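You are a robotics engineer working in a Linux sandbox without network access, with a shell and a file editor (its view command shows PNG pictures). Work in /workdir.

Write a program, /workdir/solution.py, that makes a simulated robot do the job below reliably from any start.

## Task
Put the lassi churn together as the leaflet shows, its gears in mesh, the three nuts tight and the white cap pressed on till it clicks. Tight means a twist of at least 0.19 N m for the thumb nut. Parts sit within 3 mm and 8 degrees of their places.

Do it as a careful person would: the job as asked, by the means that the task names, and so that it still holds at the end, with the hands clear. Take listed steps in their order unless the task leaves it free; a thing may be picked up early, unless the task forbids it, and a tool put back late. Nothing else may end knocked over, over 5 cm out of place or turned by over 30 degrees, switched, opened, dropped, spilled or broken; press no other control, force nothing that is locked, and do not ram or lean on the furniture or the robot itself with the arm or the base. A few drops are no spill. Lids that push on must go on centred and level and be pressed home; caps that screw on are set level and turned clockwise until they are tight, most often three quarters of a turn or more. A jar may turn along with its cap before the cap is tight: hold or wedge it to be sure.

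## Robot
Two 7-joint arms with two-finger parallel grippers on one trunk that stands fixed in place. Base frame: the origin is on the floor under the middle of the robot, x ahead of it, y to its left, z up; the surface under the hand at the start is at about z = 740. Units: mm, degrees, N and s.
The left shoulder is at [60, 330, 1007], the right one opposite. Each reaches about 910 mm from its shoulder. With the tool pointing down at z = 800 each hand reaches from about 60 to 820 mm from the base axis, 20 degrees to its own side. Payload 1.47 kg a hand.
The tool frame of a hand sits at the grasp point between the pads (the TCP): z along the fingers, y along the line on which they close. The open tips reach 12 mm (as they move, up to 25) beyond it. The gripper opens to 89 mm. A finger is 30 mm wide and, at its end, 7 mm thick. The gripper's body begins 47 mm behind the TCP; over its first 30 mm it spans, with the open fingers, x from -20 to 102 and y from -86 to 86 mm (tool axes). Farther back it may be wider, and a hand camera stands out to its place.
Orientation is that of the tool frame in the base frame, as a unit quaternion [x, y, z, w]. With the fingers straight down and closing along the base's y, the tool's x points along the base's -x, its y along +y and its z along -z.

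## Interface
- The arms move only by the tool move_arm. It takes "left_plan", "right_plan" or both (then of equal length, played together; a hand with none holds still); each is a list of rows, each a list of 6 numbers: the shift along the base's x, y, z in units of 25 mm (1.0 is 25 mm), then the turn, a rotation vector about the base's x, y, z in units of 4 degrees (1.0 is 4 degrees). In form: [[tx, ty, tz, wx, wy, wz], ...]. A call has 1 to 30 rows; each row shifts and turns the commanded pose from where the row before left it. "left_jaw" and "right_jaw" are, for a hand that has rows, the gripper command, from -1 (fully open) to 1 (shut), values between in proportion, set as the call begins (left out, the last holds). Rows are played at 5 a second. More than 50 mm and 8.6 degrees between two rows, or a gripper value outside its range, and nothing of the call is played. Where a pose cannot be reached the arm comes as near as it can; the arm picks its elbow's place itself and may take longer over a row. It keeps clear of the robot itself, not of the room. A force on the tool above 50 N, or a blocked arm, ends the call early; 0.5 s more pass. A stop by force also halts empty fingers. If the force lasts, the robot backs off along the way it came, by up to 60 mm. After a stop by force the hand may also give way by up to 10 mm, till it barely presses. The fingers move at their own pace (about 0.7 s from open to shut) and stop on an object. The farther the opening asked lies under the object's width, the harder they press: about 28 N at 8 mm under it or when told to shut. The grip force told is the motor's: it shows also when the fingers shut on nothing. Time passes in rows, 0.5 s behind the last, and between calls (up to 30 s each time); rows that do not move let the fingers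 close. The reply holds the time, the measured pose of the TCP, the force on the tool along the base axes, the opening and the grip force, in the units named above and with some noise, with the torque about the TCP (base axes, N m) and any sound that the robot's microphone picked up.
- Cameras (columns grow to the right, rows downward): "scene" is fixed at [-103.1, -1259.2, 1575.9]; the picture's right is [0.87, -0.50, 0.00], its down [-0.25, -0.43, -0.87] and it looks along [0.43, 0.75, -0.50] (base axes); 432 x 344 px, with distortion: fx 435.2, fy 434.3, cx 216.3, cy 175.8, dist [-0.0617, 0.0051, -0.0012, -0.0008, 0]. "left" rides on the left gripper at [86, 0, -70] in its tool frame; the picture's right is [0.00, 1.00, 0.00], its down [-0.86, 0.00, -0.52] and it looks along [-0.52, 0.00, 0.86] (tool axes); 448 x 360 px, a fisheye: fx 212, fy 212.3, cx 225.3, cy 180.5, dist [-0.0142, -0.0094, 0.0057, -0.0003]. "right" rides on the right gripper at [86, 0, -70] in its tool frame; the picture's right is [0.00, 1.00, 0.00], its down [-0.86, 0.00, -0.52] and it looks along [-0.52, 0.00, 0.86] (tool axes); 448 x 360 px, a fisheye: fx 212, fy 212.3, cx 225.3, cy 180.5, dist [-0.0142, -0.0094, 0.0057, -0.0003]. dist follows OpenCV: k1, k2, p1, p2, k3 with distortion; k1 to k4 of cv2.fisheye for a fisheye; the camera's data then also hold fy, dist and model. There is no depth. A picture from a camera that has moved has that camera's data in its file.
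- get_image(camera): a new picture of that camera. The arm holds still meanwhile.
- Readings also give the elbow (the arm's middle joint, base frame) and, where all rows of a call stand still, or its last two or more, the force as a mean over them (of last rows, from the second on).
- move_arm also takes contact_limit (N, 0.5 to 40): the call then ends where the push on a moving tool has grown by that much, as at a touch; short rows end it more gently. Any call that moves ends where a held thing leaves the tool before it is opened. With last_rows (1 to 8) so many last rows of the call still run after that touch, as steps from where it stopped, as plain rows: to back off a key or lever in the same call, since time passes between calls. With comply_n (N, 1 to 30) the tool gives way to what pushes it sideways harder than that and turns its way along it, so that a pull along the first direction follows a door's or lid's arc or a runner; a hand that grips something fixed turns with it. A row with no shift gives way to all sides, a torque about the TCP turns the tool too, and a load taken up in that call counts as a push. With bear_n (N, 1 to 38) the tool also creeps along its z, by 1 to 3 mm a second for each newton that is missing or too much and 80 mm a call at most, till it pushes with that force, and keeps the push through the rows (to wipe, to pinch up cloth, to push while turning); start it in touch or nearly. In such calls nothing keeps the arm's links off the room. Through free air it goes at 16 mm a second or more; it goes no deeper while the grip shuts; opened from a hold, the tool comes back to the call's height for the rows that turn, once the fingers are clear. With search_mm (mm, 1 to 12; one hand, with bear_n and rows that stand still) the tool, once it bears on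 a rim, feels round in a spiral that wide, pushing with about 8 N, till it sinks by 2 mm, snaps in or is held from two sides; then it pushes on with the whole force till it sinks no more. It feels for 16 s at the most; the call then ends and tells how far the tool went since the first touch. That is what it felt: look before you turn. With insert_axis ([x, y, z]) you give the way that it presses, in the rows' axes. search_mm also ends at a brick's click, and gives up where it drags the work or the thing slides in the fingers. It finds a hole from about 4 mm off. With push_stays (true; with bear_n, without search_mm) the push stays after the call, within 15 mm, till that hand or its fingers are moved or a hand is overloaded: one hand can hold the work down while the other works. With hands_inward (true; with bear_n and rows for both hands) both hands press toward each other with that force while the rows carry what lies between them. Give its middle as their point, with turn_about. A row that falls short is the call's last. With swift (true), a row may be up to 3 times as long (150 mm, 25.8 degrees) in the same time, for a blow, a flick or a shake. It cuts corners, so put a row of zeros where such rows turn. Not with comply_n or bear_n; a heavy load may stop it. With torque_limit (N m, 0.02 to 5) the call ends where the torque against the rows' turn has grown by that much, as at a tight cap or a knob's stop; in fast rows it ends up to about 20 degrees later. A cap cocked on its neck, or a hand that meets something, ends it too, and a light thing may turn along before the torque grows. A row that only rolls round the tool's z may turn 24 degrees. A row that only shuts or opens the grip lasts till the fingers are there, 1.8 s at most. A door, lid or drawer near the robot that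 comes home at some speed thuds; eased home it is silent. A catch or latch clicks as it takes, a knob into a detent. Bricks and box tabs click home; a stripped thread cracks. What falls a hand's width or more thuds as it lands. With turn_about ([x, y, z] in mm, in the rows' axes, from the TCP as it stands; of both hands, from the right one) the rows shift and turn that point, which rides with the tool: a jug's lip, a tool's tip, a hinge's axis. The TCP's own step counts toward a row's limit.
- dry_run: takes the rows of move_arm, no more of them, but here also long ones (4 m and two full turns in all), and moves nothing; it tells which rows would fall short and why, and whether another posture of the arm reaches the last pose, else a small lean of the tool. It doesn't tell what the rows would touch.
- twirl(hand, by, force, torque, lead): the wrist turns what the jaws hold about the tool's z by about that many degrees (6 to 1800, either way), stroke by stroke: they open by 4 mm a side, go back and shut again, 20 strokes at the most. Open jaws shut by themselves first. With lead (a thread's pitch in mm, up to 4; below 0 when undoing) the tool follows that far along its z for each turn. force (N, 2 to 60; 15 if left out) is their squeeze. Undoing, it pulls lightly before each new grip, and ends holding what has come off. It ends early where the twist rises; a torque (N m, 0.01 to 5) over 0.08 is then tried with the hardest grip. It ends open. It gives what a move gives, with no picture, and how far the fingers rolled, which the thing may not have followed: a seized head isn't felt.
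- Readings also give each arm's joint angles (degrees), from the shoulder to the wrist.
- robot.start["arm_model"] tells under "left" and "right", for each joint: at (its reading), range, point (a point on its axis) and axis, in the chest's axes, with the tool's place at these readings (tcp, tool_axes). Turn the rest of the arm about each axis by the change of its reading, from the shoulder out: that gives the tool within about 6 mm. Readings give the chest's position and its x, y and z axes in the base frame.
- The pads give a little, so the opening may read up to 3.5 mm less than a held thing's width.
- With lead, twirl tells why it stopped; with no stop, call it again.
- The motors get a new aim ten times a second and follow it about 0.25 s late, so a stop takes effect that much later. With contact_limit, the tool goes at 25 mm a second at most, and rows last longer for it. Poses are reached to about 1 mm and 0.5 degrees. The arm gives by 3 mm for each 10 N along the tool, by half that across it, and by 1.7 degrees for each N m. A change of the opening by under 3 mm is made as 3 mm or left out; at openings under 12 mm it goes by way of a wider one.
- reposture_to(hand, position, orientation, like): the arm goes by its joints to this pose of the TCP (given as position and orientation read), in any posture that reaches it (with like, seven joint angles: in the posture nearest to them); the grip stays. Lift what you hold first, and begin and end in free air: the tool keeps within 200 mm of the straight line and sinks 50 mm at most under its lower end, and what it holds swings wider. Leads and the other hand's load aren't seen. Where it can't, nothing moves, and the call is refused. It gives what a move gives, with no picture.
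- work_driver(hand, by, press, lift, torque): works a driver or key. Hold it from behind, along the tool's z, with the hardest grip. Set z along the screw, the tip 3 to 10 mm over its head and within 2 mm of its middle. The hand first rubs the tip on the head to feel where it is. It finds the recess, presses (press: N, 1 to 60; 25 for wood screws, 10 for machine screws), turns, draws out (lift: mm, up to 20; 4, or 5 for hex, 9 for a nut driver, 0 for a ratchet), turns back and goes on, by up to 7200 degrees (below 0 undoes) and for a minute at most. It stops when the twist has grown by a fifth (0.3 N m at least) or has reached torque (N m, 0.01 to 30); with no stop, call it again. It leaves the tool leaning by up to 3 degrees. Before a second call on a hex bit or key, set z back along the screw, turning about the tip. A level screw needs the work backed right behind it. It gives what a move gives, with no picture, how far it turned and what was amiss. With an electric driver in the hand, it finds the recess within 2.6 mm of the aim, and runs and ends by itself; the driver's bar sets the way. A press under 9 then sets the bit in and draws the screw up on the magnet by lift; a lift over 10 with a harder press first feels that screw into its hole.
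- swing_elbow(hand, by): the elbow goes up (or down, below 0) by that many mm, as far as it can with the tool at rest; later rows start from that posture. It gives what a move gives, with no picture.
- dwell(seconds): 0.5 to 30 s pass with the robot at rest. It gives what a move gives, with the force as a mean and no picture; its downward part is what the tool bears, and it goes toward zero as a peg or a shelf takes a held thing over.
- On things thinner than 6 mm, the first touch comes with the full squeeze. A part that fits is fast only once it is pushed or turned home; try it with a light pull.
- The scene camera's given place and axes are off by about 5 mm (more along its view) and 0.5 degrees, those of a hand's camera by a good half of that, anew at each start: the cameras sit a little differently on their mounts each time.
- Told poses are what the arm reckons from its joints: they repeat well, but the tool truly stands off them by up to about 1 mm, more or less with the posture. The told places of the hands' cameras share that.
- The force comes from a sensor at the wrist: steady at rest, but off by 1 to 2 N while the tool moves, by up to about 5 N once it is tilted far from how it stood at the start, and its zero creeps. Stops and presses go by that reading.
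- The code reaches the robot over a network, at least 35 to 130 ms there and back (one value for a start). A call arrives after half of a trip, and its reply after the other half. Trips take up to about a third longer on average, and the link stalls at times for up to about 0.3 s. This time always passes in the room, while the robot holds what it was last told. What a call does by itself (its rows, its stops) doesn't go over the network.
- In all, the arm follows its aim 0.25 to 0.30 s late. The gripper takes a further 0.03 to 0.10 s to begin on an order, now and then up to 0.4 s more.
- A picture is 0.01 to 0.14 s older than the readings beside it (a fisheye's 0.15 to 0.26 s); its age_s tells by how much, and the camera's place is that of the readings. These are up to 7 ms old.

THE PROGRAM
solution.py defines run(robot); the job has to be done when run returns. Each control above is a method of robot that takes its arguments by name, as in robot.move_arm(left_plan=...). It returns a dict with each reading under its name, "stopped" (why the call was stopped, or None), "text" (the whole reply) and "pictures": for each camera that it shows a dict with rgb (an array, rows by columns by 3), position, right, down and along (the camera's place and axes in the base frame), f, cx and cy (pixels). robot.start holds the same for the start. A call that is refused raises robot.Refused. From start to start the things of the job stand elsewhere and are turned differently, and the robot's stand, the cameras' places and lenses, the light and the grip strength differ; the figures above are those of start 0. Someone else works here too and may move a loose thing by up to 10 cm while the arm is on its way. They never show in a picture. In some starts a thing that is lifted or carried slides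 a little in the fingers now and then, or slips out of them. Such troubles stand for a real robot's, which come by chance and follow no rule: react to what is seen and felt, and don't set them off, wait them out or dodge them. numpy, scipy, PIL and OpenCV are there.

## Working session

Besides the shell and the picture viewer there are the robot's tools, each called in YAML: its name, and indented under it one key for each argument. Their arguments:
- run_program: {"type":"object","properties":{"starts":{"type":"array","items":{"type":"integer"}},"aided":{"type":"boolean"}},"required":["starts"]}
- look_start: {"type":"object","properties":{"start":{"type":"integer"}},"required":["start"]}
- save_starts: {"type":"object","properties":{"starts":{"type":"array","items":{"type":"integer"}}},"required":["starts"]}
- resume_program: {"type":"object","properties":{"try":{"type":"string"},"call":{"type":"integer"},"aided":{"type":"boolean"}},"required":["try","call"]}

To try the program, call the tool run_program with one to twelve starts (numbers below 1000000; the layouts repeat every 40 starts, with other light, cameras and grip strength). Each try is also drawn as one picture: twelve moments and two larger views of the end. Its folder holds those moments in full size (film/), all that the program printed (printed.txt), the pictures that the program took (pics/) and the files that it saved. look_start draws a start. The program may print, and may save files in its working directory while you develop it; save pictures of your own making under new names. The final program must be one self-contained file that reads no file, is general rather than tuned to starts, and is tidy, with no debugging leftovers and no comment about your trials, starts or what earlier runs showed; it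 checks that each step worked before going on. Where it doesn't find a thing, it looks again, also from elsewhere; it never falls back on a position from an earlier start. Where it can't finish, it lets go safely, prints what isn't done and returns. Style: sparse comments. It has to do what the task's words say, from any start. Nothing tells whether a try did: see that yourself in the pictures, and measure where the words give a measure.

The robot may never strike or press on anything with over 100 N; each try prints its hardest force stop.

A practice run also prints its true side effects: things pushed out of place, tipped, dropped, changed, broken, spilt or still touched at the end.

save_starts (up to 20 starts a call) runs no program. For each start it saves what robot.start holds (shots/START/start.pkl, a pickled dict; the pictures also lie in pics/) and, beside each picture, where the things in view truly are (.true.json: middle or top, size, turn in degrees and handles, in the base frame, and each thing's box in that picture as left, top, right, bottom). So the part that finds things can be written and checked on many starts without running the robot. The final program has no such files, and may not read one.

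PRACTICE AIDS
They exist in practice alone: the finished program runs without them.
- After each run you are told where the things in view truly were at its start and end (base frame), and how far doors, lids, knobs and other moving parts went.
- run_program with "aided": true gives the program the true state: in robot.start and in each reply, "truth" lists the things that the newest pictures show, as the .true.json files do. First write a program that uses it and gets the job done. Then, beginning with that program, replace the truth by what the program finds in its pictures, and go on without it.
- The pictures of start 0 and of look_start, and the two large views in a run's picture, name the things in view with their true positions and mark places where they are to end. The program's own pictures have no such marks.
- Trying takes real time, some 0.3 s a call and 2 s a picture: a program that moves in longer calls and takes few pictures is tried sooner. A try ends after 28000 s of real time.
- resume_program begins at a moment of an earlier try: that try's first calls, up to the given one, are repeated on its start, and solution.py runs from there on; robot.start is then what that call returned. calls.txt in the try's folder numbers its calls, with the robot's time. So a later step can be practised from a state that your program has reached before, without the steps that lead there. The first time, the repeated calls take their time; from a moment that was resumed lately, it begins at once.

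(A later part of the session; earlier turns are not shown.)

```bash
cd /workdir && cat src/g_arm.py src/h_grip.py exp/trace.py exp/watch.py
```

```text
# ---------------------------------------------------------------- the arms

WRIST = np.array([0, 0, -247.0])


class Mishap(Exception):
    """A step did not work out; it may be tried again."""


def pointing(heading, pitch=0.0):
    """Tool orientation with the fingers down and the camera looking along the heading; pitch lowers the camera."""
    return turn(z=heading) @ turn(y=180 - pitch)


def heading_of(tool):
    return yaw_of(tool @ turn(y=180))


class Arm:
    def __init__(self, robot, side):
        self.robot, self.side = robot, side
        self.camera = Camera()
        model = robot.start['arm_model'][side]
        chest = shift(*robot.start['chest position'])
        chest[:3, :3] = Rotation.from_matrix(np.transpose(robot.start['chest axes'])).as_matrix()
        self.pivots, self.axes = apply(chest, model['point']), unit(np.array(model['axis']) @ chest[:3, :3].T)
        self.model_joints, self.limits = np.array(model['at']), np.array(model['range'])
        self.model_tool = chest @ shift(*model['tcp'])
        self.model_tool[:3, :3] = chest[:3, :3] @ Rotation.from_matrix(np.transpose(model['tool_axes'])).as_matrix()
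        self.shoulder = self.pivots[1]
        self.read(robot.start)
        self.aim = self.pose
        self.held = None  # a part whose pose is given in the tool's frame
        self.grip = self.origin = None  # how and where it was taken
        self.sight = View(robot.start['pictures'][side], self.camera, self.pose, self.opening)
        outside = np.sign(self.shoulder[1])
        self.rest = shift(330, 520 * outside, 1020) @ pointing(-90 * outside)

    def read(self, reply):
        side = self.side
        self.pose = shift(*reply[side + '_position'])
        self.pose[:3, :3] = Rotation.from_quat(reply[side + '_orientation']).as_matrix()
        self.force, self.moment = np.array(reply[side + '_contact_force']), np.array(reply[side + '_moment'])
        self.opening, self.joints = reply[side + '_gripper_width'], np.array(reply[side + '_joint angles'])
        self.text, self.stopped = reply['text'], reply['stopped']
        return self.stopped

    def forward(self, joints):
        """Tool pose, and each joint's pivot and axis, at these joint angles."""
        chain, pivots, axes = np.eye(4), [], []
        for pivot, axis, angle in zip(self.pivots, self.axes, joints - self.model_joints):
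            pivots.append(apply(chain, pivot))
            axes.append(chain[:3, :3] @ axis)
            link = turn(*axis * angle)
            link[:3, 3] = pivot - link[:3, :3] @ pivot
            chain = chain @ link
        return chain @ self.model_tool, np.array(pivots), np.array(axes)

    def may_reach(self, tools):
        return np.linalg.norm(apply_each(tools, WRIST[None])[..., 0, :] - self.shoulder, axis=-1) < 735

    def posture(self, tool, roll_room=12.0):
        """Elbow-up joint angles for a tool pose; None if they are near a limit, a stretched arm or a flipped wrist."""
        if not self.may_reach(tool):
            return None
        outward = bearing(apply(tool, WRIST) - self.shoulder)
        sense = np.sign(self.axes[0, 2])
        joints = np.array([sense * outward, 25, 0, 100, 0, 55, sense * (180 - (heading_of(tool) - outward) % 360)])
        for _ in range(16):
            reached, pivots, axes = self.forward(joints)
            error = between(reached, tool) / [5, 5, 5, 1, 1, 1]
            if np.linalg.norm(error) < 0.1:
                joints[6] = wrap(joints[6])
                easy = 20 < joints[3] < 171 and 14 < joints[5] < 160 and abs(joints[4]) < 120
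                return joints if easy and abs(joints[6]) < self.limits[6, 1] - roll_room else None
            slopes = np.r_[np.radians(np.cross(axes, reached[:3, 3] - pivots).T) / 5, axes.T]
            slopes[:, 2] = 0
            step = slopes.T @ np.linalg.solve(slopes @ slopes.T + 1e-4 * np.eye(6), error)
            joints = joints + step * min(1, 25 / abs(step).max())
        return None

    def reaches(self, *tools):
        return all(self.posture(tool) is not None for tool in tools)

    def play(self, steps, opening=None, **options):
        """Runs rows given in mm and degrees; tells why they were stopped, if they were."""
        order = {self.side + '_plan': (np.array(steps, float) / [25, 25, 25, 4, 4, 4]).tolist()}
        if opening is not None:
            order[self.side + '_jaw'] = float(np.clip(1 - opening / 44.5, -1, 1))
        start = self.aim
        self.read(self.robot.move_arm(**order, **options))
        for step in steps:
            self.aim = nudged(self.aim, np.array(step, float))
        if 'bear_n' in options or self.stopped and 'contact_limit' not in options:
            self.aim = self.pose
        elif self.stopped:
            way = between(start, self.aim)
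            self.aim = nudged(start, way * (between(start, self.pose) @ way) / (way @ way + 1e-9))
        return self.stopped

    def move(self, *goals, pace=30.0, spin=8.0, rest=0, **options):
        """Goes straight from pose to pose, `pace` mm and `spin` degrees a row at most."""
        steps = []
        for way in map(between, (self.aim, *goals), goals):
            count = int(np.ceil(max(np.linalg.norm(way[:3]) / pace, np.linalg.norm(way[3:]) / spin) - 1e-3))
            steps += [way / max(count, 1)] * count
        steps += [np.zeros(6)] * max(rest, not steps)
        for first in range(0, len(steps), 30):
            if self.play(steps[first:first + 30], **options):
                break
        return self.stopped

    def rise(self, height, **options):
        return self.move(shift(z=height) @ self.aim, **options)

    def roll(self, angle, spin=23.5, **options):
        """Turns the hand about its own axis; with the fingers down, a positive angle is clockwise."""
        count = int(abs(angle) // spin) + 1
        return self.play([np.r_[0, 0, 0, self.aim[:3, 2] * angle / count]] * count, **options)

    def roll_room(self):
        """The least and the greatest angle by which the hand can roll."""
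        sense = np.sign(self.axes[6] @ self.model_tool[:3, 2])
        return np.sort(sense * (self.limits[6] - self.joints[6])) + [18, -18]

    def swing(self, goal):
        """Goes to a pose by the joints, ending elbow up."""
        joints = self.posture(goal, roll_room=3)
        if joints is None:
            raise Mishap(f'the {self.side} arm cannot reach {goal[:3, 3].round()}')
        self.read(self.robot.reposture_to(hand=self.side, position=goal[:3, 3].tolist(), like=joints.tolist(),
                                          orientation=Rotation.from_matrix(goal[:3, :3]).as_quat().tolist()))
        self.aim = self.pose if self.stopped else goal
        return self.stopped

    def set_fingers(self, opening):
        self.play(np.zeros((4, 6)), opening)

    def look(self):
        self.play(np.zeros((1, 6)))
        picture = self.robot.get_image(camera=self.side)['pictures'][self.side]
        return View(picture, self.camera, self.pose, self.opening, self.held)



# ---------------------------------------------------------------- planning grips and paths

QUARTERS, ANY_WAY = np.arange(0, 360, 90.0), np.arange(0, 360, 15.0)


class Hold:
    """An upright stretch of a part that the fingers can close on, and the headings and pitches at which they can."""

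    def __init__(self, width, z0, z1, at=(0, 0), headings=ANY_WAY, worth=0.0, pitch=180, fitting_pitch=5):
        self.width, self.length, self.middle = width, z1 - z0, shift(*at[:2], (z0 + z1) / 2)
        self.headings, self.worth, self.pitch, self.fitting_pitch = headings, worth, pitch, fitting_pitch

    def poses(self, fitting):
        """Tool poses in the part's frame at which the pads cover enough of the stretch, and their merits."""
        limit = self.fitting_pitch if fitting else self.pitch
        depths = np.arange(-2, self.length / 2 + 0.1, 0.5) if fitting else np.arange(-4, self.length / 2 + 6, 1.5)
        offsets = [0] if fitting or not limit else [0, -4, 4, -8, 8, -11, 11, -14, 14]
        pitch, depth, offset = (a.ravel() for a in np.meshgrid(np.arange(-limit, limit + 1, 5), depths, offsets))
        along = np.linspace(-0.5, 0.5, 41)[:, None] * self.length
        covered = (abs(along * np.sin(np.radians(pitch)) + offset) < 14.5) & (-along * np.cos(np.radians(pitch)) < depth)
        cover = covered.mean(axis=0) * self.length
        keep = cover > min(5.5 if fitting else 3.5, 0.65 * self.length)
        merits = np.minimum(cover, 8 + 0.3 * cover) + self.worth - (0.3 if fitting else 0.02) * abs(pitch) - 0.15 * abs(offset)
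        poses = np.array([pointing(0, p) @ shift(o, 0, d - tip_reach(self.width))
                          for p, d, o in zip(pitch[keep], depth[keep], offset[keep])]).reshape(-1, 4, 4)
        return np.vstack([self.middle @ turn(z=heading) @ poses for heading in self.headings]), np.tile(merits[keep], len(self.headings))


HOLDS = {
    'pot': [Hold(4, 68, RIM, polar(way, 80), (way - 90, way + 90), fitting_pitch=30) for way in ANY_WAY],
    'shaft': [Hold(8, 78, 98, headings=QUARTERS, fitting_pitch=50)],
    'star': [Hold(39, 1, 13, headings=QUARTERS + 45, worth=5, pitch=0, fitting_pitch=0), Hold(58, 1, 13, headings=QUARTERS)]
    + [Hold(6.4, 1, 13, polar(way, 24), (way, way + 180), worth=-2, fitting_pitch=-1) for way in QUARTERS],
    'sleeve': [Hold(22, 0, 16)],
    'deck': [Hold(30.6, 0, 14, SPOUT, (120 + off, 300 + off), worth=-0.1 * abs(off), fitting_pitch=25) for off in range(-45, 46, 15)],
    'small gear': [Hold(19, 9, 14), Hold(34.6, 0, 9, headings=np.arange(0, 360, 36), worth=-1)],
    'middle gear': [Hold(19, 9, 14), Hold(40.4, 0, 9, headings=np.arange(15, 360, 30), worth=-1)],
    'large gear': [Hold(16, 12, 30)],
    'spacer': [Hold(16, 0, 16)],
    'cover': [Hold(27.5, 4, 16, headings=(180 + off,), worth=-0.03 * abs(off), fitting_pitch=20) for off in range(-180, 180, 15)],
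    'nut': [Hold(24.5, 4, 14, fitting_pitch=0)],
    'crank': [Hold(21, 0, 12, headings=(0,), worth=2, fitting_pitch=10), Hold(21, 0, 12, headings=(180,), fitting_pitch=10),
              Hold(19, 16, 38, KNOB, worth=-3, fitting_pitch=-1)],
    'cap': [Hold(17.8, 0, 15, fitting_pitch=0)],
}
# The tilt from which a part that is let go falls upright.
LEAN = {'star': 25, 'sleeve': 30, 'spacer': 24, 'cap': 24, 'nut': 18, 'small gear': 25, 'middle gear': 25, 'large gear': 15, 'crank': 8}


def skin(boxes, pitch):
    points = []
    for low, high in boxes:
        grid = np.array(list(itertools.product(*[np.linspace(a, b, 2 + int((b - a) / pitch)) for a, b in zip(low, high)])))
        points.append(grid[box_distance(grid, low, high) > -0.01])
    return np.vstack(points)


@functools.cache
def hand_points(opening, coarse=False):
    return skin(finger_boxes(opening), 400 if coarse else 6), skin(body_boxes(opening), 400 if coarse else 16)


class Room:
    """Tells how far the hand stays above the things on the bench."""

    def __init__(self, bench, without=()):
        self.chart, self.heights, self.grown = bench.fine_chart, bench.heights(bench.fine_chart, without), {}

    def gap(self, tools, points, margin):
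        if margin not in self.grown:
            kernel = cv2.getStructuringElement(cv2.MORPH_ELLIPSE if margin < 10 else cv2.MORPH_RECT, (2 * margin + 1,) * 2)
            self.grown[margin] = cv2.dilate(self.heights, kernel)
        points = apply_each(tools, points)
        return (points[..., 2] - self.chart.at(self.grown[margin], points)).min(axis=-1)

    def hand_gap(self, tools, opening, margin=2, held=None):
        fingers, body = hand_points(round(opening))
        if held:
            fingers = np.r_[fingers, apply(held.pose, held.shape.cloud)]
        return np.minimum(self.gap(tools, fingers, margin), self.gap(tools, body, max(margin, 8)) - 3)


class Grip:
    """A way to take a part: `hold` is the tool's pose in the part's frame."""

    def __init__(self, hold, width, opening):
        self.hold, self.width, self.opening = hold, width, opening


def way_in(tools):
    """The steepest direction between the pads, pointing up."""
    return unit(UP - tools[..., :3, 1] * tools[..., 2:3, 1])


def letting_go(part, holds, width):
    """For each hold the part's best pose, over level ground at height 0, in which to let go of it, and its merit."""
    limit = LEAN.get(part.kind, 0)
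    leans = [(lean, -3 * (lean / (limit + 1)) ** 2) for lean in np.unique(np.linspace(-limit, limit, 9))]
    if tilt_of(part.pose) > 100:
        leans += [(lean, -9 - 0.05 * abs(lean)) for lean in (-90, -75, 75, 90)]
    fingers, body = hand_points(round(width), True)
    poses, merits = [], []
    for lean, worth in leans:
        pose = np.tile(np.eye(4), (len(holds), 1, 1))
        pose[:, :3, :3] = Rotation.from_rotvec(lean * holds[:, :3, 1], degrees=True).as_matrix()
        rise = (pose @ holds)[:, 2]
        part_low = (pose[:, 2, :3] @ part.shape.hull.T).min(axis=1)
        hand_low = rise[:, 3] + np.minimum((rise[:, :3] @ fingers.T).min(axis=1) - 1.5, (rise[:, :3] @ body.T).min(axis=1) - 6)
        drop, steepness = np.maximum(part_low - hand_low, 0), -rise[:, 2]
        pose[:, 2, 3] = drop - part_low
        poses.append(pose)
        merits.append(worth - 0.8 * drop - 4 * (1 - steepness) - 100 * ((drop > 4) | (steepness < 0.45)))
    best = np.argmax(merits, axis=0), np.arange(len(holds))
    return np.array(poses)[best], np.array(merits)[best]


def grips(part, room, arm, fitting):
    """Yields the grips by which an arm can take a part where it lies, roughly the best first."""
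    rows = []
    for hold in HOLDS[part.kind]:
        poses, merits = hold.poses(fitting)
        tools = part.pose @ poses
        keep = (tools[:, 2, 2] < -0.45) & arm.may_reach(tools)
        keep[keep] = apply_each(tools[keep], np.vstack(hand_points(round(hold.width), True)))[..., 2].min(axis=1) > TABLE + 1
        poses, merits = poses[keep], merits[keep] - 4 * (1 + tools[keep, 2, 2]) + 0.8 * tools[keep, :3, 0] @ arm.aim[:3, 0]
        if len(poses) and not fitting:
            merits += letting_go(part, poses, hold.width)[1]
        rows += [(merit, hold.width, pose) for merit, pose in zip(merits, poses) if merit > -50]
    rows.sort(key=lambda row: -row[0])
    for first in range(0, len(rows), 700):
        batch, found = rows[first:first + 700], []
        for width in {row[1] for row in batch}:
            merits, _, poses = (np.array(column) for column in zip(*[row for row in batch if row[1] == width]))
            keep = ~part.shape.contains(apply_each(poses, hand_points(round(width + 5))[0] + UP)).any(axis=1)
            keep[keep] = room.hand_gap(part.pose @ poses[keep], width) > 1
            merits, poses, tools = merits[keep], poses[keep], part.pose @ poses[keep]
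            before = tools.copy()
            before[:, :3, 3] += 20 * way_in(tools)
            gap = room.hand_gap(tools, width)
            wide, snug = (np.minimum(room.hand_gap(tools, width + spare, margin), room.hand_gap(before, width + spare, margin)) > 0.5
                          for spare, margin in ((16, 4), (8, 2)))
            merits = merits + 1.6 * np.minimum(gap, 2.5) + 3 * wide
            found += [(merits[k], Grip(poses[k], width, width + (16 if wide[k] else 8))) for k in np.flatnonzero(snug)]
        for _, grip in sorted(found, key=lambda entry: -entry[0]):
            tool = part.pose @ grip.hold
            if arm.reaches(tool, shift(z=28) @ tool):
                yield grip


def plan_fitting(part, room, arm, seats, entry, slack):
    """A grip, and the seat that it serves; the hand may stay `slack` short of the seat and comes down from `entry` above."""
    tried = set()
    for grip in itertools.islice(grips(part, room, arm, True), 500):
        tools = np.array(seats) @ grip.hold
        fresh = [k for k, tool in enumerate(tools) if (tool.round(1) + 0.0).tobytes() not in tried]
        tried.update((tools[k].round(1) + 0.0).tobytes() for k in fresh)
        snug, roomy, full = (room.hand_gap(shift(z=short) @ tools[fresh], grip.width + 9, margin) > 0.5
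                             for short, margin in ((slack, 2), (slack, 4), (0, 4)))
        merits = 2 * roomy + 2 * full + 0.5 * tools[fresh, :3, 0] @ (part.pose @ grip.hold)[:3, 0]
        for k in np.argsort(-merits):
            tool = tools[fresh[k]]
            if snug[k] and arm.posture(tool, 30) is not None and arm.reaches(shift(z=entry + 15) @ tool):
                return grip, seats[fresh[k]]
    return None


def plan_setting_down(part, room, arm, grip, spots):
    """The pose in which to let go of a part, so that it comes to stand on one of these spots."""
    pose = letting_go(part, grip.hold[None], grip.width)[0][0]
    straight = heading_of(part.pose @ grip.hold) - heading_of(pose @ grip.hold)
    for spot in spots:
        for yaw in sorted(range(-180, 180, 20), key=abs):
            goal = shift(*spot) @ turn(z=straight + yaw) @ pose
            tool = goal @ grip.hold
            if room.hand_gap(tool, grip.width + 20, 8) > 0.5 and arm.reaches(tool, shift(z=40) @ tool):
                return goal
    return None


def raised(arm, tool, z):
    """A pose over this one at height z at least, drawn toward the shoulder as far as its reach demands."""
    rise = max(z - tool[2, 3], 0)
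    for inward in np.arange(0, rise + 1, 6):
        pose = shift(*polar(bearing(arm.shoulder - tool[:3, 3]), inward) + rise * UP) @ tool
        joints = arm.posture(pose, roll_room=1)
        if joints is not None:
            return pose, joints
    return None


def plan_route(room, arm, goal, opening, floor):
    """Poses that lead over everything to above a goal, no lower than `floor`, along a straight line of the joints."""
    for z in np.arange(max(floor, min(arm.aim[2, 3], goal[2, 3])), 1100, 15):
        ends = raised(arm, arm.aim, z), raised(arm, goal, z)
        if None in ends:
            continue
        (first, start), (last, end) = ends
        count = int(abs(end - start).max() / 7 + np.linalg.norm((last - first)[:3, 3]) / 60) + 2
        route = [first] + [arm.forward(joints)[0] for joints in np.linspace(start, end, count)[1:-1]] + [last]
        if room.hand_gap(np.array(route), opening, 16, arm.held).min() > 14:
            return route
    raise Mishap(f'the {arm.side} arm finds no way')



# ---- dev tracing (never in the final program)
import builtins,pickle,time,traceback
np.set_printoptions(precision=1,suppress=True,linewidth=200)
_S=dict(t=0,n=0,truth={},depth=0,views=[],t0=time.time(),job=None)
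def _log(*a):
    with open('trace.txt','a') as f: builtins.print(f"{_S['n']:4d} {_S['t']:5.0f} "+' '*_S['depth'],*a,file=f)
def print(*a):
    _log('PRINT',*a); builtins.print(f"[{_S['n']}]",*a)
def _p(p): return f"{p[:3,3]} y{yaw_of(p):.1f} t{tilt_of(p):.1f}"
def _h(p): return f"{p[:3,3]} h{heading_of(p):.0f} t{180-tilt_of(p):.0f}"
_KIND=lambda n:{'gear deck':'deck','gear cover':'cover'}.get(n,n if n.endswith('gear') else n.split()[-1])
def _err(kind,pose):
    m=SHAPES[kind].middle.copy()
    if kind=='deck': m[2]=10
    m=apply(pose,m); c=[t for t in _S['truth'] if _KIND(t['name'])==kind]
    if not c: return ''
    t=min(c,key=lambda t:np.linalg.norm(m-t['centre']))
    return f" ERR{m-t['centre']} y{wrap(yaw_of(pose)-t['yaw'],min(PERIOD[kind],90) if kind in TEETH else PERIOD.get(kind,1e-3)):.1f} T{t['tilt']}"
class _Robot:
    def __init__(s,r): s.r=r; s.start=r.start; s.Refused=r.Refused
    def __getattr__(s,name):
        def call(**k):
            _S['n']+=1
            o=getattr(s.r,name)(**k); _S['t']=o.get('time_s',_S['t'])
            if name=='get_image' and 'truth' in o: _S['truth']=o['truth']
            x=' | '.join(l for l in o['text'].split('\n') if l.strip() and not l.startswith(('left_','right_','chest','time_s','left joints','right joints')))
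            x=x.replace('the force on the tool changed by as much as was asked','touch').replace("; the commanded pose now lies on the row's line, as far along as the tool got",'').replace('; the commanded pose is now the measured one','')
            if x and name!='get_image' and not x.endswith('hand): touch') or 'heard' in x: _log('  >',name,{a:b for a,b in k.items() if not a.endswith('plan') and name!='reposture_to'},x[:300])
            return o
        return call
def _wrap(cls,name,before=None,after=None):
    g=globals() if cls is None else None; f=g[name] if g else getattr(cls,name)
    def w(*a,**k):
        if before: _log(name,before(*a,**k))
        _S['depth']+=1
        try: r=f(*a,**k)
        finally: _S['depth']-=1
        if after: _log(name,'=>',after(r,*a,**k))
        return r
    if g: g[name]=w
    else: setattr(cls,name,w)
_look=Arm.look
def _look2(s):
    v=_look(s); v.n=_S['n']; _S['views'].append((v.n,s.side,v.hand,v.opening,v.held and (v.held.kind,v.held.pose))); return v
Arm.look=_look2
_ns=lambda vs:[getattr(v,'n',0) for v in vs]
_F=[]
def _fit(kind,pose,views): _F.append((_S['n'],kind,pose,_ns(views),bool(views) and np.allclose(views[0].hand,np.eye(4)))); return ''
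def _save():
    j=_S['job']; pickle.dump(dict(views=_S['views'],fits=_F,cams={a.side:(a.camera.mount,a.camera.cast) for a in j.arms},states=_S.get('states')),open('dbg.pkl','wb'))
def _state(s,kind):
    b=s.bench; pk=lambda L:[(p.kind,p.pose,p.sure) for p in L]
    _S.setdefault('states',[]).append(dict(n=_S['n'],kind=kind,loose=pk(b.loose),built=pk(b.built),boards=pk(b.boards),front=b.front,leaflet=b.leaflet,clutter=np.packbits(b.clutter),aims=[a.aim for a in s.arms])); _save(); return f"{kind} real {time.time()-_S['t0']:.0f}"
_wrap(Assembler,'see_through',lambda s,k:'======== '+_state(s,k))
_wrap(Assembler,'draw_pot',lambda s:s.strain(s.bench.pot.pose),lambda r,s:_p(s.bench.pot.pose))
_wrap(Worker,'survey',lambda s:'',lambda r,s:[(p.kind,p.middle[:2].round().tolist()) for p in s.bench.loose])
_wrap(Worker,'begin',lambda s:_S.update(job=s),lambda r,s:[(p.kind,p.middle[:2].round().tolist()) for p in s.bench.built+s.bench.loose])
_wrap(Worker,'locate',None,lambda r,s,k:_state(s,k))
_wrap(Worker,'take',lambda s,a,p,g:f"{a.side} {p.kind} {_h(p.pose@g.hold)} hold {_h(g.hold)} w{g.width} o{g.opening}",lambda r,s,a,p,g:f"w{a.opening} F{a.force}")
_wrap(Worker,'set_down',lambda s,a,g:_p(g)+' tool '+_h(g@a.grip.hold))
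_wrap(Worker,'lower',None,lambda r,s,a,*x,**k:f"{r:.1f} at {_h(a.pose)} F{a.force}")
_wrap(Assembler,'insert',lambda s,a,seat:f"{_p(seat)} mouth {s.mouth(a.held.kind)[:2]} off {(a.pose-a.aim)[:3,3]}",lambda r,*a:r)
_wrap(Assembler,'prove_tight',None,lambda r,s,a,w:f"{r} {_h(a.pose)}")
_wrap(Assembler,'confirm',lambda s,a,p:'')
_wrap(Arm,'roll',None,lambda r,a,angle,**k:f"{angle:.0f} {k} {_h(a.pose)} F{a.force} w{a.opening}")
_wrap(None,'recognise',None,lambda r,k,v,*a:f"{k} {_ns(v)} {_p(r[0])} s{r[1]:.2f}{_err(k,r[0])}{_fit(k,r[0],v)}")
def _rf(r,p,v,*a,**k):
    held=np.allclose(v[0].hand,np.eye(4)); w=_S['views'][-1][2]@r[0] if held else r[0]
    return f"{'HELD '*held}{p.kind} {_ns(v)} d{between(p.pose,r[0])} s{r[1]:.2f}"+(f" ov{max(overlap(p.kind,r[0],x) for x in v):.2f}" if p.kind in PATCH and not held else '')+_err(p.kind,w)+_fit(p.kind,r[0],v)
_wrap(None,'refit',None,_rf)
_untraced=run
def run(robot):
    try: _untraced(_Robot(robot))
    except Exception: _log(traceback.format_exc()); builtins.print(traceback.format_exc()[-600:])
    finally:
        _log('END real',round(time.time()-_S['t0'])); _save()


_plain_run=run
class _TooLong(BaseException): pass
def run(robot):
    import threading,ctypes
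    me=threading.get_ident()
    dog=threading.Timer(globals().get('LIMIT',2700),lambda:ctypes.pythonapi.PyThreadState_SetAsyncExc(ctypes.c_ulong(me),ctypes.py_object(_TooLong))); dog.daemon=True; dog.start()
    try: _plain_run(robot)
    except _TooLong: print('WATCHDOG')
    finally: dog.cancel()
```

```bash
cd /workdir && sed -n 30,75p runs/019_start32/trace.txt | cut -c1-260; ls runs/019_start32 runs/019_start32/pics | head -30; wc -l runs/019_start*/trace.txt
```

```text
  96   142   refit => HELD star [93, 96] d[ 1.4 -0.7  0.2 -0.   0.  -0.5] s0.43 ERR[ 1.8 -0.3  0.4] y0.5 T0
  98   146   insert [599.5  -2.5 769.2] y1.9 t0.0 mouth [-0.9 -0.4] off [0.6 0.1 0.4]
  99   148    lower => -0.2 at [598.   -2.5 862.5] h137 t0 F[ 0.  -0.3 -0.2]
 101   153    lower => 2.5 at [598.2  -2.3 797. ] h137 t0 F[-0.2 -0.3  0.5]
 101   153   insert => True
 103   156   confirm 
 105   157    refit => star [105] d[-0.5  0.8 -0.1 -0.  -0.  -0.2] s0.45 ov0.68 ERR[ 1.   0.4 -0.8] y-0.2 T0
 105   157  see_through ======== sleeve real 148
 113   169    recognise => sleeve [110, 113] [ 466.5 -322.9  750.2] y-64.4 t85.7 s0.48 ERR[ 77.7 -86.9  -7.2] y0.0 T0
 113   169    recognise => cap [110, 113] [ 471.  -316.4  750. ] y-0.6 t0.0 s0.93
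 119   180    recognise => sleeve [116, 119] [ 388.5 -232.9  751.6] y-5.1 t27.7 s0.80 ERR[-2.6 -0.6  0.7] y0.0 T0
 119   180    recognise => cap [116, 119] [ 397.2 -229.3  767.9] y17.3 t151.8 s0.70
 119   180   locate => sleeve real 167
 119   180   take right sleeve [ 398.7 -224.6  781.2] h-140 t23 hold [-1.5 -1.5 32.4] h-135 t5 w22 o38
 123   185    refit => sleeve [123] d[ 3.4  3.1 -0.  -0.   0.  -0.3] s0.37 ov0.22 ERR[0.7 2.6 0.7] y0.0 T0
 123   185   PRINT sleeve: the sleeve is no longer where it was
 130   195    recognise => sleeve [127, 130] [ 389.2 -232.1  753.4] y9.4 t31.4 s0.78 ERR[-1.6  0.6  2.2] y-0.0 T0
 130   195    recognise => cap [127, 130] [ 398.2 -229.6  770.5] y17.7 t146.9 s0.79
 130   195    survey 
 170   240    survey => [('star', [738.0, -386.0]), ('small gear', [502.0, -170.0]), ('middle gear', [582.0, -252.0]), ('large gear', [576.0, -320.0]), ('spacer', [512.0, -380.0]), ('spacer', [404.0, -382.0]), ('spacer', [482.0, -244.0]), ('nut', [454.0, -408.
 170   240    survey 
 208   293    survey => [('star', [738.0, -386.0]), ('small gear', [502.0, -170.0]), ('middle gear', [582.0, -252.0]), ('large gear', [576.0, -320.0]), ('spacer', [512.0, -380.0]), ('spacer', [404.0, -382.0]), ('spacer', [482.0, -244.0]), ('nut', [454.0, -408.
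 208   293   PRINT sleeve: the sleeve is not to be seen
 208   293    survey 
 246   354    survey => [('star', [738.0, -386.0]), ('small gear', [502.0, -170.0]), ('middle gear', [582.0, -252.0]), ('large gear', [576.0, -320.0]), ('spacer', [512.0, -380.0]), ('spacer', [404.0, -382.0]), ('spacer', [482.0, -244.0]), ('nut', [454.0, -408.
 246   354    survey 
 284   414    survey => [('star', [738.0, -386.0]), ('small gear', [502.0, -170.0]), ('middle gear', [582.0, -252.0]), ('large gear', [576.0, -320.0]), ('spacer', [512.0, -380.0]), ('spacer', [404.0, -382.0]), ('spacer', [482.0, -244.0]), ('nut', [454.0, -408.
 284   414   PRINT sleeve: the sleeve is not to be seen
 284   414    survey 
 322   472    survey => [('star', [738.0, -386.0]), ('small gear', [502.0, -170.0]), ('middle gear', [582.0, -252.0]), ('large gear', [576.0, -320.0]), ('spacer', [512.0, -380.0]), ('spacer', [404.0, -382.0]), ('spacer', [482.0, -244.0]), ('nut', [454.0, -408.
 322   472    survey 
 360   535    survey => [('star', [738.0, -386.0]), ('small gear', [502.0, -170.0]), ('middle gear', [582.0, -252.0]), ('large gear', [576.0, -320.0]), ('spacer', [512.0, -380.0]), ('spacer', [404.0, -382.0]), ('spacer', [482.0, -244.0]), ('nut', [454.0, -408.
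 360   535   PRINT sleeve: the sleeve is not to be seen
 360   535    survey 
 398   591    survey => [('star', [738.0, -386.0]), ('small gear', [502.0, -170.0]), ('middle gear', [582.0, -252.0]), ('large gear', [576.0, -320.0]), ('spacer', [512.0, -380.0]), ('spacer', [404.0, -382.0]), ('spacer', [482.0, -244.0]), ('nut', [454.0, -408.
 398   591    survey 
 436   648    survey => [('star', [738.0, -386.0]), ('small gear', [502.0, -170.0]), ('middle gear', [582.0, -252.0]), ('large gear', [576.0, -320.0]), ('spacer', [512.0, -380.0]), ('spacer', [404.0, -382.0]), ('spacer', [482.0, -244.0]), ('nut', [454.0, -408.
 436   648   PRINT sleeve: the sleeve is not to be seen
 436   648    survey 
 474   707    survey => [('star', [738.0, -386.0]), ('small gear', [502.0, -170.0]), ('middle gear', [582.0, -252.0]), ('large gear', [576.0, -320.0]), ('spacer', [512.0, -380.0]), ('spacer', [404.0, -382.0]), ('spacer', [482.0, -244.0]), ('nut', [454.0, -408.
 474   707    survey 
 512   765    survey => [('star', [738.0, -386.0]), ('small gear', [502.0, -170.0]), ('middle gear', [582.0, -252.0]), ('large gear', [576.0, -320.0]), ('spacer', [512.0, -380.0]), ('spacer', [404.0, -382.0]), ('spacer', [482.0, -244.0]), ('nut', [454.0, -408.
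 512   765   PRINT sleeve: the sleeve is not to be seen
 512   765    survey 
 550   823    survey => [('star', [738.0, -386.0]), ('small gear', [502.0, -170.0]), ('middle gear', [582.0, -252.0]), ('large gear', [576.0, -320.0]), ('spacer', [512.0, -380.0]), ('spacer', [404.0, -382.0]), ('spacer', [482.0, -244.0]), ('nut', [454.0, -408.
 550   823    survey 
runs/019_start32:
calls.txt
dbg.pkl
film
film.png
pics
printed.txt
solution.py
trace.txt

runs/019_start32/pics:
000_left.json
000_left.png
000_right.json
000_right.png
000_scene.json
000_scene.png
006_left.json
006_left.png
010_left.json
010_left.png
013_left.json
013_left.png
017_left.json
017_left.png
020_left.json
020_left.png
024_left.json
024_left.png
029_right.json
   95 runs/019_start32/trace.txt
  411 runs/019_start75/trace.txt
  506 total
```

```bash
cd /workdir && sed -n 150,330p runs/019_start75/trace.txt | cut -c1-200
```

```text
 407   637   insert [638.1  -9.8 829.1] y83.7 t0.0 mouth [0. 0.] off [ 0.1  0.  -0.4]
 409   640    lower => 13.6 at [638.6 -10.6 867. ] h159 t0 F[-0.2  0.2  0.5]
 410   643      > move_arm {'bear_n': 4, 'search_mm': 3.5} the right tool went since the first touch: [-0.6, -0.5, -11.5] | stopped in row 3 (right hand): it sank and bears again, or is held from two 
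 411   644    lower => 2.2 at [638.4 -10.8 855.6] h159 t0 F[0.  0.1 1.2]
 411   644   insert => True
 413   647   confirm 
 415   648    refit => middle gear [415] d[-1.   0.4 -0.   0.   0.   0.2] s0.44 ov0.83 ERR[-0.9  2.6 -0.9] y-0.0 T0
 415   648  see_through ======== large gear real 608
 423   659    recognise => large gear [420, 423] [ 625.1 -348.2  750. ] y90.1 t0.1 s1.23 ERR[ 0.1  1.9 -0.5] y0.1 T0
 423   659   locate => large gear real 620
 423   659   take right large gear [ 625.1 -348.1  787. ] h135 t0 hold [-0. -0. 37.] h45 t0 w16 o32
 427   667    refit => large gear [427] d[ 0.4 -0.1 -0.1 -0.   0.  -0.1] s0.45 ov0.91 ERR[ 0.5  1.7 -0.5] y-0.0 T0
 429   670    lower => 0.2 at [ 625.6 -347.7  787.2] h135 t0 F[ 0.  -0.1  0.3]
 430   671   take => w15.9 F[0.1 0.4 0.4]
 439   682   refit => deck [436, 439] d[ 0.4 -1.   0.4 -0.  -0.1 -0.1] s0.63 ERR[ 0.4  1.3 -1.5] y-0.1 T0
 439   682   refit => middle gear [436, 439] d[ 0.6  0.5  0.  -0.   0.  -0.1] s0.46 ov0.86 ERR[ 0.1  2.1 -0.9] y-0.2 T0
 439   682   refit => HELD large gear [436, 439] d[-0.5 -0.2  0.1  0.  -0.   0.2] s0.41 ERR[-0.1  2.1 -0.7] y-0.1 T0
 441   686   insert [610.2 -46.  829.1] y81.4 t0.0 mouth [0. 0.] off [-0.2  0.5  0.1]
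 443   690    lower => 2.1 at [610.1 -45.5 867.2] h127 t0 F[0.2 0.3 0.7]
 443   690   insert => True
 445   693   confirm 
 447   694    refit => large gear [447] d[-0.2  0.8 -0.   0.  -0.   0.2] s0.44 ov0.88 ERR[-0.9  1.8 -1.5] y0.6 T0
 447   694  see_through ======== spacer real 664
 455   706    recognise => spacer [452, 455] [ 558.2 -233.2  750. ] y2.1 t0.0 s1.03 ERR[0.2 1.8 0. ] y-0.0 T0
 455   706   locate => spacer real 673
 455   706   take right spacer [ 558.2 -233.2  777.5] h122 t0 hold [ 0.  -0.  27.5] h120 t0 w16 o32
 459   711    refit => spacer [459] d[ 0.6 -0.9 -0.   0.   0.   0. ] s0.52 ov0.76 ERR[ 0.8  0.9 -0. ] y-0.0 T0
 461   713    lower => -0.2 at [ 558.9 -233.7  777.3] h122 t0 F[0.2 0.2 0.1]
 462   715   take => w15.2 F[0.2 0.3 0.6]
 471   725   refit => deck [468, 471] d[ 0.  -0.1  0.6 -0.1 -0.1 -0. ] s0.60 ERR[-0.5  1.2 -1.4] y-0.1 T0
 471   725   refit => large gear [468, 471] d[ 0.3 -0.6  0.1  0.  -0.  -0.1] s0.48 ov0.89 ERR[-0.6  1.1 -1.4] y0.5 T0
 471   725   refit => HELD spacer [468, 471] d[-0.7 -0.4  0.  -0.  -0.   0. ] s0.35 ERR[0.5 1.5 0.1] y0.0 T0
 473   728   insert [639.   39.6 829.1] y0.9 t0.0 mouth [0. 0.] off [0.3 0.8 0.3]
 474   733    lower => 2.3 at [638.8  39.8 857.4] h121 t0 F[0.5 0.2 0.5]
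 474   733   insert => True
 476   736   confirm 
 478   737    refit => spacer [478] d[-0.1  1.  -0.   0.   0.  -0.1] s0.52 ov0.76 ERR[-0.2  1.6 -0.9] y-0.0 T0
 478   737  see_through ======== spacer real 712
 486   750    recognise => spacer [483, 486] [ 562.5 -357.7  750. ] y-0.2 t0.0 s1.05 ERR[0.5 1.3 0. ] y-0.0 T0
 486   750   locate => spacer real 722
 486   750   take right spacer [ 562.5 -357.7  777.5] h135 t0 hold [ 0.  -0.  27.5] h135 t0 w16 o32
 490   755    refit => spacer [490] d[ 0.7  0.  -0.   0.   0.   0.1] s0.53 ov0.73 ERR[ 1.2  1.3 -0. ] y0.0 T0
 492   757    lower => 0.2 at [ 563.3 -357.5  777.7] h135 t0 F[0.4 0.5 0.3]
 493   759   take => w15.2 F[0.2 0.4 0.4]
 502   770   refit => deck [498, 502] d[-0.   0.9  0.5  0.  -0.1  0. ] s0.59 ERR[-0.6  2.  -1.5] y-0.1 T0
 502   770   refit => HELD spacer [498, 502] d[-0.1 -1.   0.   0.  -0.   0. ] s0.32 ERR[ 0.3  2.1 -0.1] y-0.0 T0
 504   772   insert [658.4 -53.2 829.1] y30.9 t0.0 mouth [0. 0.] off [-0.   0.6  0.3]
 505   777    lower => 2.4 at [658.3 -53.5 857.7] h166 t0 F[-0.2  0.4  0.6]
 505   777   insert => True
 507   780   confirm 
 509   781    refit => spacer [509] d[-0.6  0.5 -0.  -0.  -0.   0.2] s0.43 ov0.67 ERR[-0.1  2.3 -0.9] y-0.0 T0
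 509   781  see_through ======== spacer real 762
 517   794    recognise => spacer [514, 517] [ 425.2 -324.4  744.5] y-7.7 t87.2 s0.91 ERR[ 0.2  0.8 -2.1] y-0.0 T90
 517   794    recognise => nut [514, 517] [ 427.8 -282.4  741.5] y1.8 t40.3 s1.17 ERR[-0.6  2.7 -3.1] y0.0 T38
 517   794    recognise => nut [514, 517] [ 434.1 -366.2  745. ] y-3.3 t56.1 s1.08 ERR[  3.3 -78.3  -1.1] y0.0 T38
 517   794   locate => spacer real 774
 517   794   take left spacer [ 401.4 -326.1  768.2] h-173 t57 hold [21.8  5.8 25. ] h-165 t30 w16 o24
 522   812   PRINT spacer: it found no way there; nothing moved
 533   833    recognise => spacer [530, 533] [ 425.1 -324.3  744.2] y-2.4 t89.3 s0.87 ERR[ 0.2  0.8 -2.7] y0.0 T90
 533   833   locate => spacer real 801
 539   844   recognise => nut [536, 539] [ 428.2 -283.8  742. ] y-4.7 t37.9 s1.18 ERR[-0.2  1.5 -2.5] y-0.0 T38
 539   844   take right nut [ 420.  -285.1  773.1] h52 t11 hold [ 7.  12.1 29. ] h60 t35 w24.5 o40.5
 543   850    refit => nut [543] d[ 0.6 -0.1  0.   0.   0.   0.5] s0.50 ov0.75 ERR[ 0.4  1.4 -2.4] y-0.0 T38
 545   853    lower => 1.0 at [ 421.3 -286.   774.1] h53 t11 F[0.1 0.9 0.1]
 546   855   take => w24.4 F[0.1 0.3 0.4]
 547   856   set_down [ 562.  -378.   750.4] y-7.9 t4.5 tool [ 569.2 -368.8  780.4] h52 t30
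 551   865    lower => 0.2 at [ 569.3 -369.2  780.6] h52 t31 F[0.1 0.7 0.1]
 560   878    recognise => spacer [557, 560] [ 409.4 -325.9  744.3] y-157.8 t89.8 s0.81 ERR[ 0.3  1.2 -2.7] y-0.0 T90
 560   878   locate => spacer real 842
 560   878   take right spacer [ 423.2 -323.8  770.8] h-172 t30 hold [25.6 -6.9 14.1] h-15 t60 w16 o24
 564   884    refit => spacer [564] d[-5.4 -0.1  0.  -0.   0.  -2.4] s0.54 ov0.64 ERR[-5.1  0.7 -2.7] y-0.0 T90
 566   887    lower => 0.1 at [ 418.4 -324.6  770.9] h-175 t30 F[0.1 0.7 0.2]
 567   888   take => w14.8 F[0.2 0.9 0.4]
 568   890   set_down [ 520.  -192.   756.7] y-177.4 t24.0 tool [ 501.9 -188.   780.3] h168 t36
 571   898    lower => -0.0 at [ 502.2 -188.3  780.3] h167 t36 F[ 0.6  0.6 -0.1]
 580   912    recognise => spacer [577, 580] [ 514.1 -190.6  750. ] y3.3 t0.0 s1.10 ERR[-0.9  1.4  0. ] y0.0 T180
 580   912   locate => spacer real 872
 580   912   take right spacer [ 514.1 -190.6  777.5] h93 t0 hold [-0.  -0.  27.5] h90 t0 w16 o32
 584   916    refit => spacer [584] d[ 0.4 -1.8 -0.   0.  -0.   0. ] s0.51 ov0.76 ERR[-0.5 -0.5 -0. ] y0.0 T180
 586   919    lower => 0.1 at [ 515.4 -192.5  777.6] h93 t0 F[0.4 0.5 0.3]
 587   921   take => w15.6 F[0.2 0.3 0.2]
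 595   930   refit => deck [592, 595] d[-0.7 -1.   0.2 -0.  -0.  -0.1] s0.62 ERR[-0.2  1.  -1.8] y-0.1 T0
 595   930   refit => HELD spacer [592, 595] d[-0.8 -0.1  0.   0.  -0.  -0. ] s0.38 ERR[-0.8  0.9  0.1] y-0.0 T180
 597   933   insert [557.1 -15.8 829.1] y0.9 t0.0 mouth [0. 0.] off [-0.1 -0.  -0.1]
 598   938    lower => 2.4 at [557.  -16.6 857.5] h91 t0 F[0.7 1.  0.2]
 598   938   insert => True
 600   941   confirm 
 602   942    refit => spacer [602] d[ 0.4  0.3 -0.   0.   0.  -0. ] s0.49 ov0.71 ERR[-0.5  0.6 -0.9] y0.0 T180
 602   942  see_through ======== cover real 903
 611   959    refit => cover [608, 611] d[ 0.6 -1.5 -0.6  1.9 -1.7  0.9] s0.42 ERR[ 0.9  0.2 -2.5] y0.8 T12
 611   959   locate => cover real 916
 611   959   take left cover [445.5 439.6 781.8] h79 t13 hold [ 0.  -0.  29.3] h180 t0 w27.5 o43.5
 616   970    refit => cover [616] d[-0.9 -0.8  0.1  0.1 -0.1  0.2] s0.40 ERR[-0.2 -0.5 -2.4] y1.0 T12
 618   972    lower => 0.5 at [445.2 438.7 782.4] h79 t13 F[0.9 1.  1.4]
 619   974   take => w26.4 F[0.6 1.7 3.3]
 627   985   refit => deck [624, 627] d[-0.6 -3.9  0.6 -0.1 -0.  -0.4] s0.56 ERR[-0.8 -2.9 -1.3] y-0.5 T0
 627   985   refit => HELD cover [624, 627] d[-1.1  1.  -0.2  0.  -0.6 -0.2] s0.39 ERR[-0.5 -0.9 -1.8] y-0.1 T0
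 629   989   insert [608.6 -50.2 845.1] y-89.5 t0.0 mouth [0. 0.] off [ 0.4 -0.6  0.7]
 631   996    lower => 0.9 at [610.  -50.5 875.4] h90 t0 F[0.4 1.2 1.9]
 631   996   insert => True
 633   999   confirm 
 635   999    refit => cover [635] d[-1.  -0.2 -0.  -0.1 -0.  -0.6] s0.41 ERR[-0.5 -2.  -1. ] y-1.0 T0
 635   999  see_through ======== nut real 990
 645  1019    recognise => nut [642, 645] [ 563.1 -376.6  750. ] y-1.7 t0.0 s1.13 ERR[0.1 1.4 0. ] y0.0 T0
 645  1019   locate => nut real 1004
 645  1019   take right nut [ 563.1 -376.6  778.9] h88 t0 hold [-0.  -0.  28.9] h90 t0 w24.5 o40.5
 649  1024    refit => nut [649] d[ 0.5 -1.6 -0.   0.   0.  -0. ] s0.58 ov0.86 ERR[ 0.6 -0.2 -0. ] y0.0 T0
 651  1026    lower => -0.5 at [ 563.5 -377.7  778.4] h88 t0 F[1.1 0.9 0.1]
 652  1028   take => w24.4 F[ 0.9  0.8 -0.1]
 661  1039   refit => deck [658, 661] d[ 0.4  2.8  0.5 -0.1  0.   0.2] s0.59 ERR[-0.4  0.9 -1.4] y-0.3 T0
 661  1039   refit => HELD nut [658, 661] d[-0.1  0.2  0.   0.   0.   0. ] s0.56 ERR[-0.6  0.6 -0.4] y0.0 T0
 663  1043   insert [638.2  38.3 849.1] y0.7 t0.0 mouth [0. 0.] off [-0.3 -0.3 -0.8]
 664  1045    lower => 2.2 at [638.1  39.  885.6] h91 t0 F[1.  0.7 0.3]
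 664  1045   insert => True
 666  1050   roll => -279 {} [639.4  38.9 886.3] h9 t0 F[0.9 0.6 0.2] w36.9
 669  1057   roll => 300 {'torque_limit': 0.12} [638.9  39.2 885.4] h70 t0 F[0.2 1.  0.3] w24.8
 671  1061   roll => -298 {} [638.6  39.1 886.8] h8 t0 F[0.6 0.7 0.1] w36.0
 674  1067   roll => 298 {'torque_limit': 0.12} [638.4  39.  885. ] h69 t0 F[-0.2  1.5  0.5] w24.8
 676  1072   roll => -298 {} [638.3  38.6 885.7] h7 t0 F[0.5 0.7 0.3] w36.9
 679  1078   roll => 299 {'torque_limit': 0.12} [638.3  39.1 883.8] h69 t0 F[0.2 1.2 0.1] w24.8
 681  1083   roll => -300 {} [638.3  39.4 884.1] h8 t0 F[0.5 0.7 0. ] w36.9
 684  1090   roll => 299 {'torque_limit': 0.12} [638.2  39.1 882.3] h70 t0 F[0.2 0.9 0.3] w24.8
 686  1095   roll => -298 {} [639.   38.9 882.8] h8 t0 F[ 0.8  0.3 -0.1] w36.9
 689  1101   roll => 299 {'torque_limit': 0.12} [638.5  39.2 881.4] h69 t0 F[0.2 1.3 0.5] w24.4
 691  1106   roll => -299 {} [638.8  39.  882. ] h8 t0 F[0.6 1.  0.5] w36.4
 694  1112   roll => 299 {'torque_limit': 0.12} [638.8  39.2 880.8] h70 t0 F[ 0.2  1.  -0.4] w24.0
 696  1118   roll => -298 {} [638.8  38.7 881.7] h7 t0 F[0.3 1.  0.5] w36.4
 699  1124   roll => 298 {'torque_limit': 0.12} [638.3  39.1 879.9] h69 t0 F[-0.1  0.5 -0.6] w24.4
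 701  1130   roll => -299 {} [638.3  39.1 880.6] h8 t0 F[0.2 0.8 0.6] w36.4
 704  1134      > move_arm {'torque_limit': 0.12} stopped in row 6 (right hand): the torque grew by the amount asked
 704  1134   roll => 298 {'torque_limit': 0.12} [638.   39.7 878.8] h-74 t0 F[-0.9  2.2  0.7] w24.0
 706  1137    roll => -93 {} [638.4  38.8 878.4] h19 t0 F[0.3 1.3 0. ] w36.9
 708  1140       > move_arm {'torque_limit': 0.21} stopped in row 3 (right hand): the torque grew by the amount asked
 708  1140    roll => 90 {'spin': 4, 'torque_limit': 0.21} [638.3  39.4 878.3] h14 t0 F[ 0.   1.5 -0.1] w24.4
 709  1142    roll => 120 {'spin': 12} [638.5  39.1 878. ] h-106 t0 F[1.  1.7 0.2] w24.0
 709  1142   prove_tight => True [638.5  39.1 878. ] h-106 t0
 711  1145   confirm 
 713  1146    refit => nut [713] d[-1.2  1.1 -0.   0.  -0.  -0.1] s0.65 ov0.83 ERR[-2.   1.3 -0.9] y-0.0 T0
 713  1146  see_through ======== nut real 1403
 721  1160    recognise => nut [718, 721] [ 432.5 -366.   744.7] y-2.9 t54.9 s1.12 ERR[  -5.2 -239.2   -2.3] y0.0 T53
 721  1160   locate => nut real 1413
 721  1160   take right nut [ 412.3 -367.2  770.2] h179 t6 hold [ 9.3 -0.  31.2] h180 t50 w24.5 o40.5
 725  1167    refit => nut [725] d[ 0.7  0.9 -0.   0.  -0.  -0. ] s0.50 ov0.85 ERR[  -4.6 -238.3   -2.3] y-0.0 T53
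 727  1169    lower => -0.3 at [ 413.5 -365.9  769.9] h179 t6 F[0.2 0.8 0.6]
 728  1171   take => w24.4 F[0.7 0.9 0.5]
 729  1172   set_down [ 558.  -376.   750.9] y-1.2 t9.0 tool [ 562.3 -376.1  783.2] h179 t41
 730  1176      > move_arm {} stopped in row 17 (right hand): the held thing left the tool
 730  1176   PRINT nut: the nut slipped out of the fingers
 738  1189    recognise => nut [735, 738] [ 436.5 -128.2  744.1] y1.6 t55.7 s1.00 ERR[-0.4  2.  -3. ] y0.0 T53
 738  1189   locate => nut real 1437
 738  1189   take right nut [ 425.4 -119.5  772.5] h151 t51 hold [13.6 -7.8 27.6] h150 t5 w24.5 o40.5
 742  1196    refit => nut [742] d[ 0.1 -1.  -0.   0.   0.  -0.4] s0.68 ov0.90 ERR[-0.2  1.  -3. ] y-0.0 T53
 744  1198    lower => -0.2 at [ 425.9 -119.8  772.3] h151 t51 F[0.4 0.6 0.3]
 745  1200   take => w24.4 F[0.9 0.9 0.8]
 746  1202   set_down [ 558.  -378.   749.8] y1.4 t0.0 tool [ 571.8 -385.5  777.4] h151 t5
 751  1213    lower => 11.9 at [ 571.7 -385.4  789.3] h151 t5 F[0.3 0.7 0.8]
 760  1225    recognise => nut [757, 760] [ 563.1 -376.9  750. ] y-0.9 t0.0 s0.42 ERR[ 7.1 15.1 -6. ] y-0.0 T90
 760  1225    recognise => nut [757, 760] [ 562.8 -368.4  750. ] y2.6 t0.0 s0.96 ERR[ 6.8 23.6 -6. ] y0.0 T90
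 760  1225    recognise => nut [757, 760] [ 561.  -393.9  762.7] y-0.7 t61.9 s0.60 ERR[1.8 3.3 3. ] y0.0 T90
 766  1234    recognise => nut [763, 766] [ 562.7 -368.8  750. ] y0.6 t0.0 s0.94 ERR[ 6.7 23.2 -6. ] y-0.0 T90
 766  1234   locate => nut real 1479
 766  1234   take right nut [ 563.7 -364.9  777.4] h-104 t0 hold [ 1.   3.9 27.4] h-105 t0 w24.5 o40.5
 770  1240    refit => nut [770] d[-0.5  0.5  0.  -0.   0.   0. ] s0.66 ov0.78 ERR[ 6.1 23.7 -6. ] y-0.0 T90
 772  1242    lower => -0.2 at [ 563.6 -364.5  777.2] h-104 t0 F[0.2 0.5 0.6]
 773  1244   take => w24.8 F[0.2 0.8 0.4]
 774  1246   set_down [ 518.  -194.   749.8] y100.6 t0.0 tool [ 514.  -193.7  777.2] h-4 t0
 778  1255    lower => 0.2 at [ 514.2 -193.6  777.4] h-4 t0 F[0.9 1.  0.2]
 791  1285    recognise => nut [786, 791] [ 517.9 -194.6  750. ] y-1.4 t0.0 s1.13 ERR[-38.1 197.4  -6. ] y0.0 T90
 791  1285   locate => nut real 1522
 791  1285   take right nut [ 517.9 -194.6  778.9] h-46 t0 hold [-0.   0.  28.9] h-45 t0 w24.5 o40.5
 795  1289    refit => nut [795] d[-1.4  0.8 -0.   0.   0.  -0. ] s0.51 ov0.82 ERR[-39.5 198.3  -6. ] y0.0 T90
 797  1292    lower => -0.1 at [ 516.6 -193.7  778.8] h-46 t0 F[0.5 0.7 0.4]
 798  1294   take => w24.8 F[0.5 1.3 1. ]
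 799  1295     > move_arm {} stopped in row 4 (right hand): the held thing left the tool
 799  1295   PRINT nut: the nut slipped out of the fingers
 807  1307    recognise => nut [804, 807] [ 557.1 -384.8  760.1] y-2.9 t90.7 s1.16 ERR[-0.9  0.9 -3. ] y0.0 T90
 807  1307   locate => nut real 1540
 807  1307   take right nut [ 545.1 -403.8  779.9] h-111 t61 hold [ 5.2 19.5 22. ] h-105 t30 w24.5 o40.5
 811  1316    refit => nut [811] d[ 1.2  1.1  0.   0.  -0.   0.1] s0.56 ov0.90 ERR[ 0.3  1.9 -3. ] y-0.0 T90
 813  1319    lower => 0.1 at [ 545.6 -402.8  780. ] h-111 t61 F[0.7 1.1 0.4]
 814  1320   take => w24.8 F[0.3 1.1 0.9]
```

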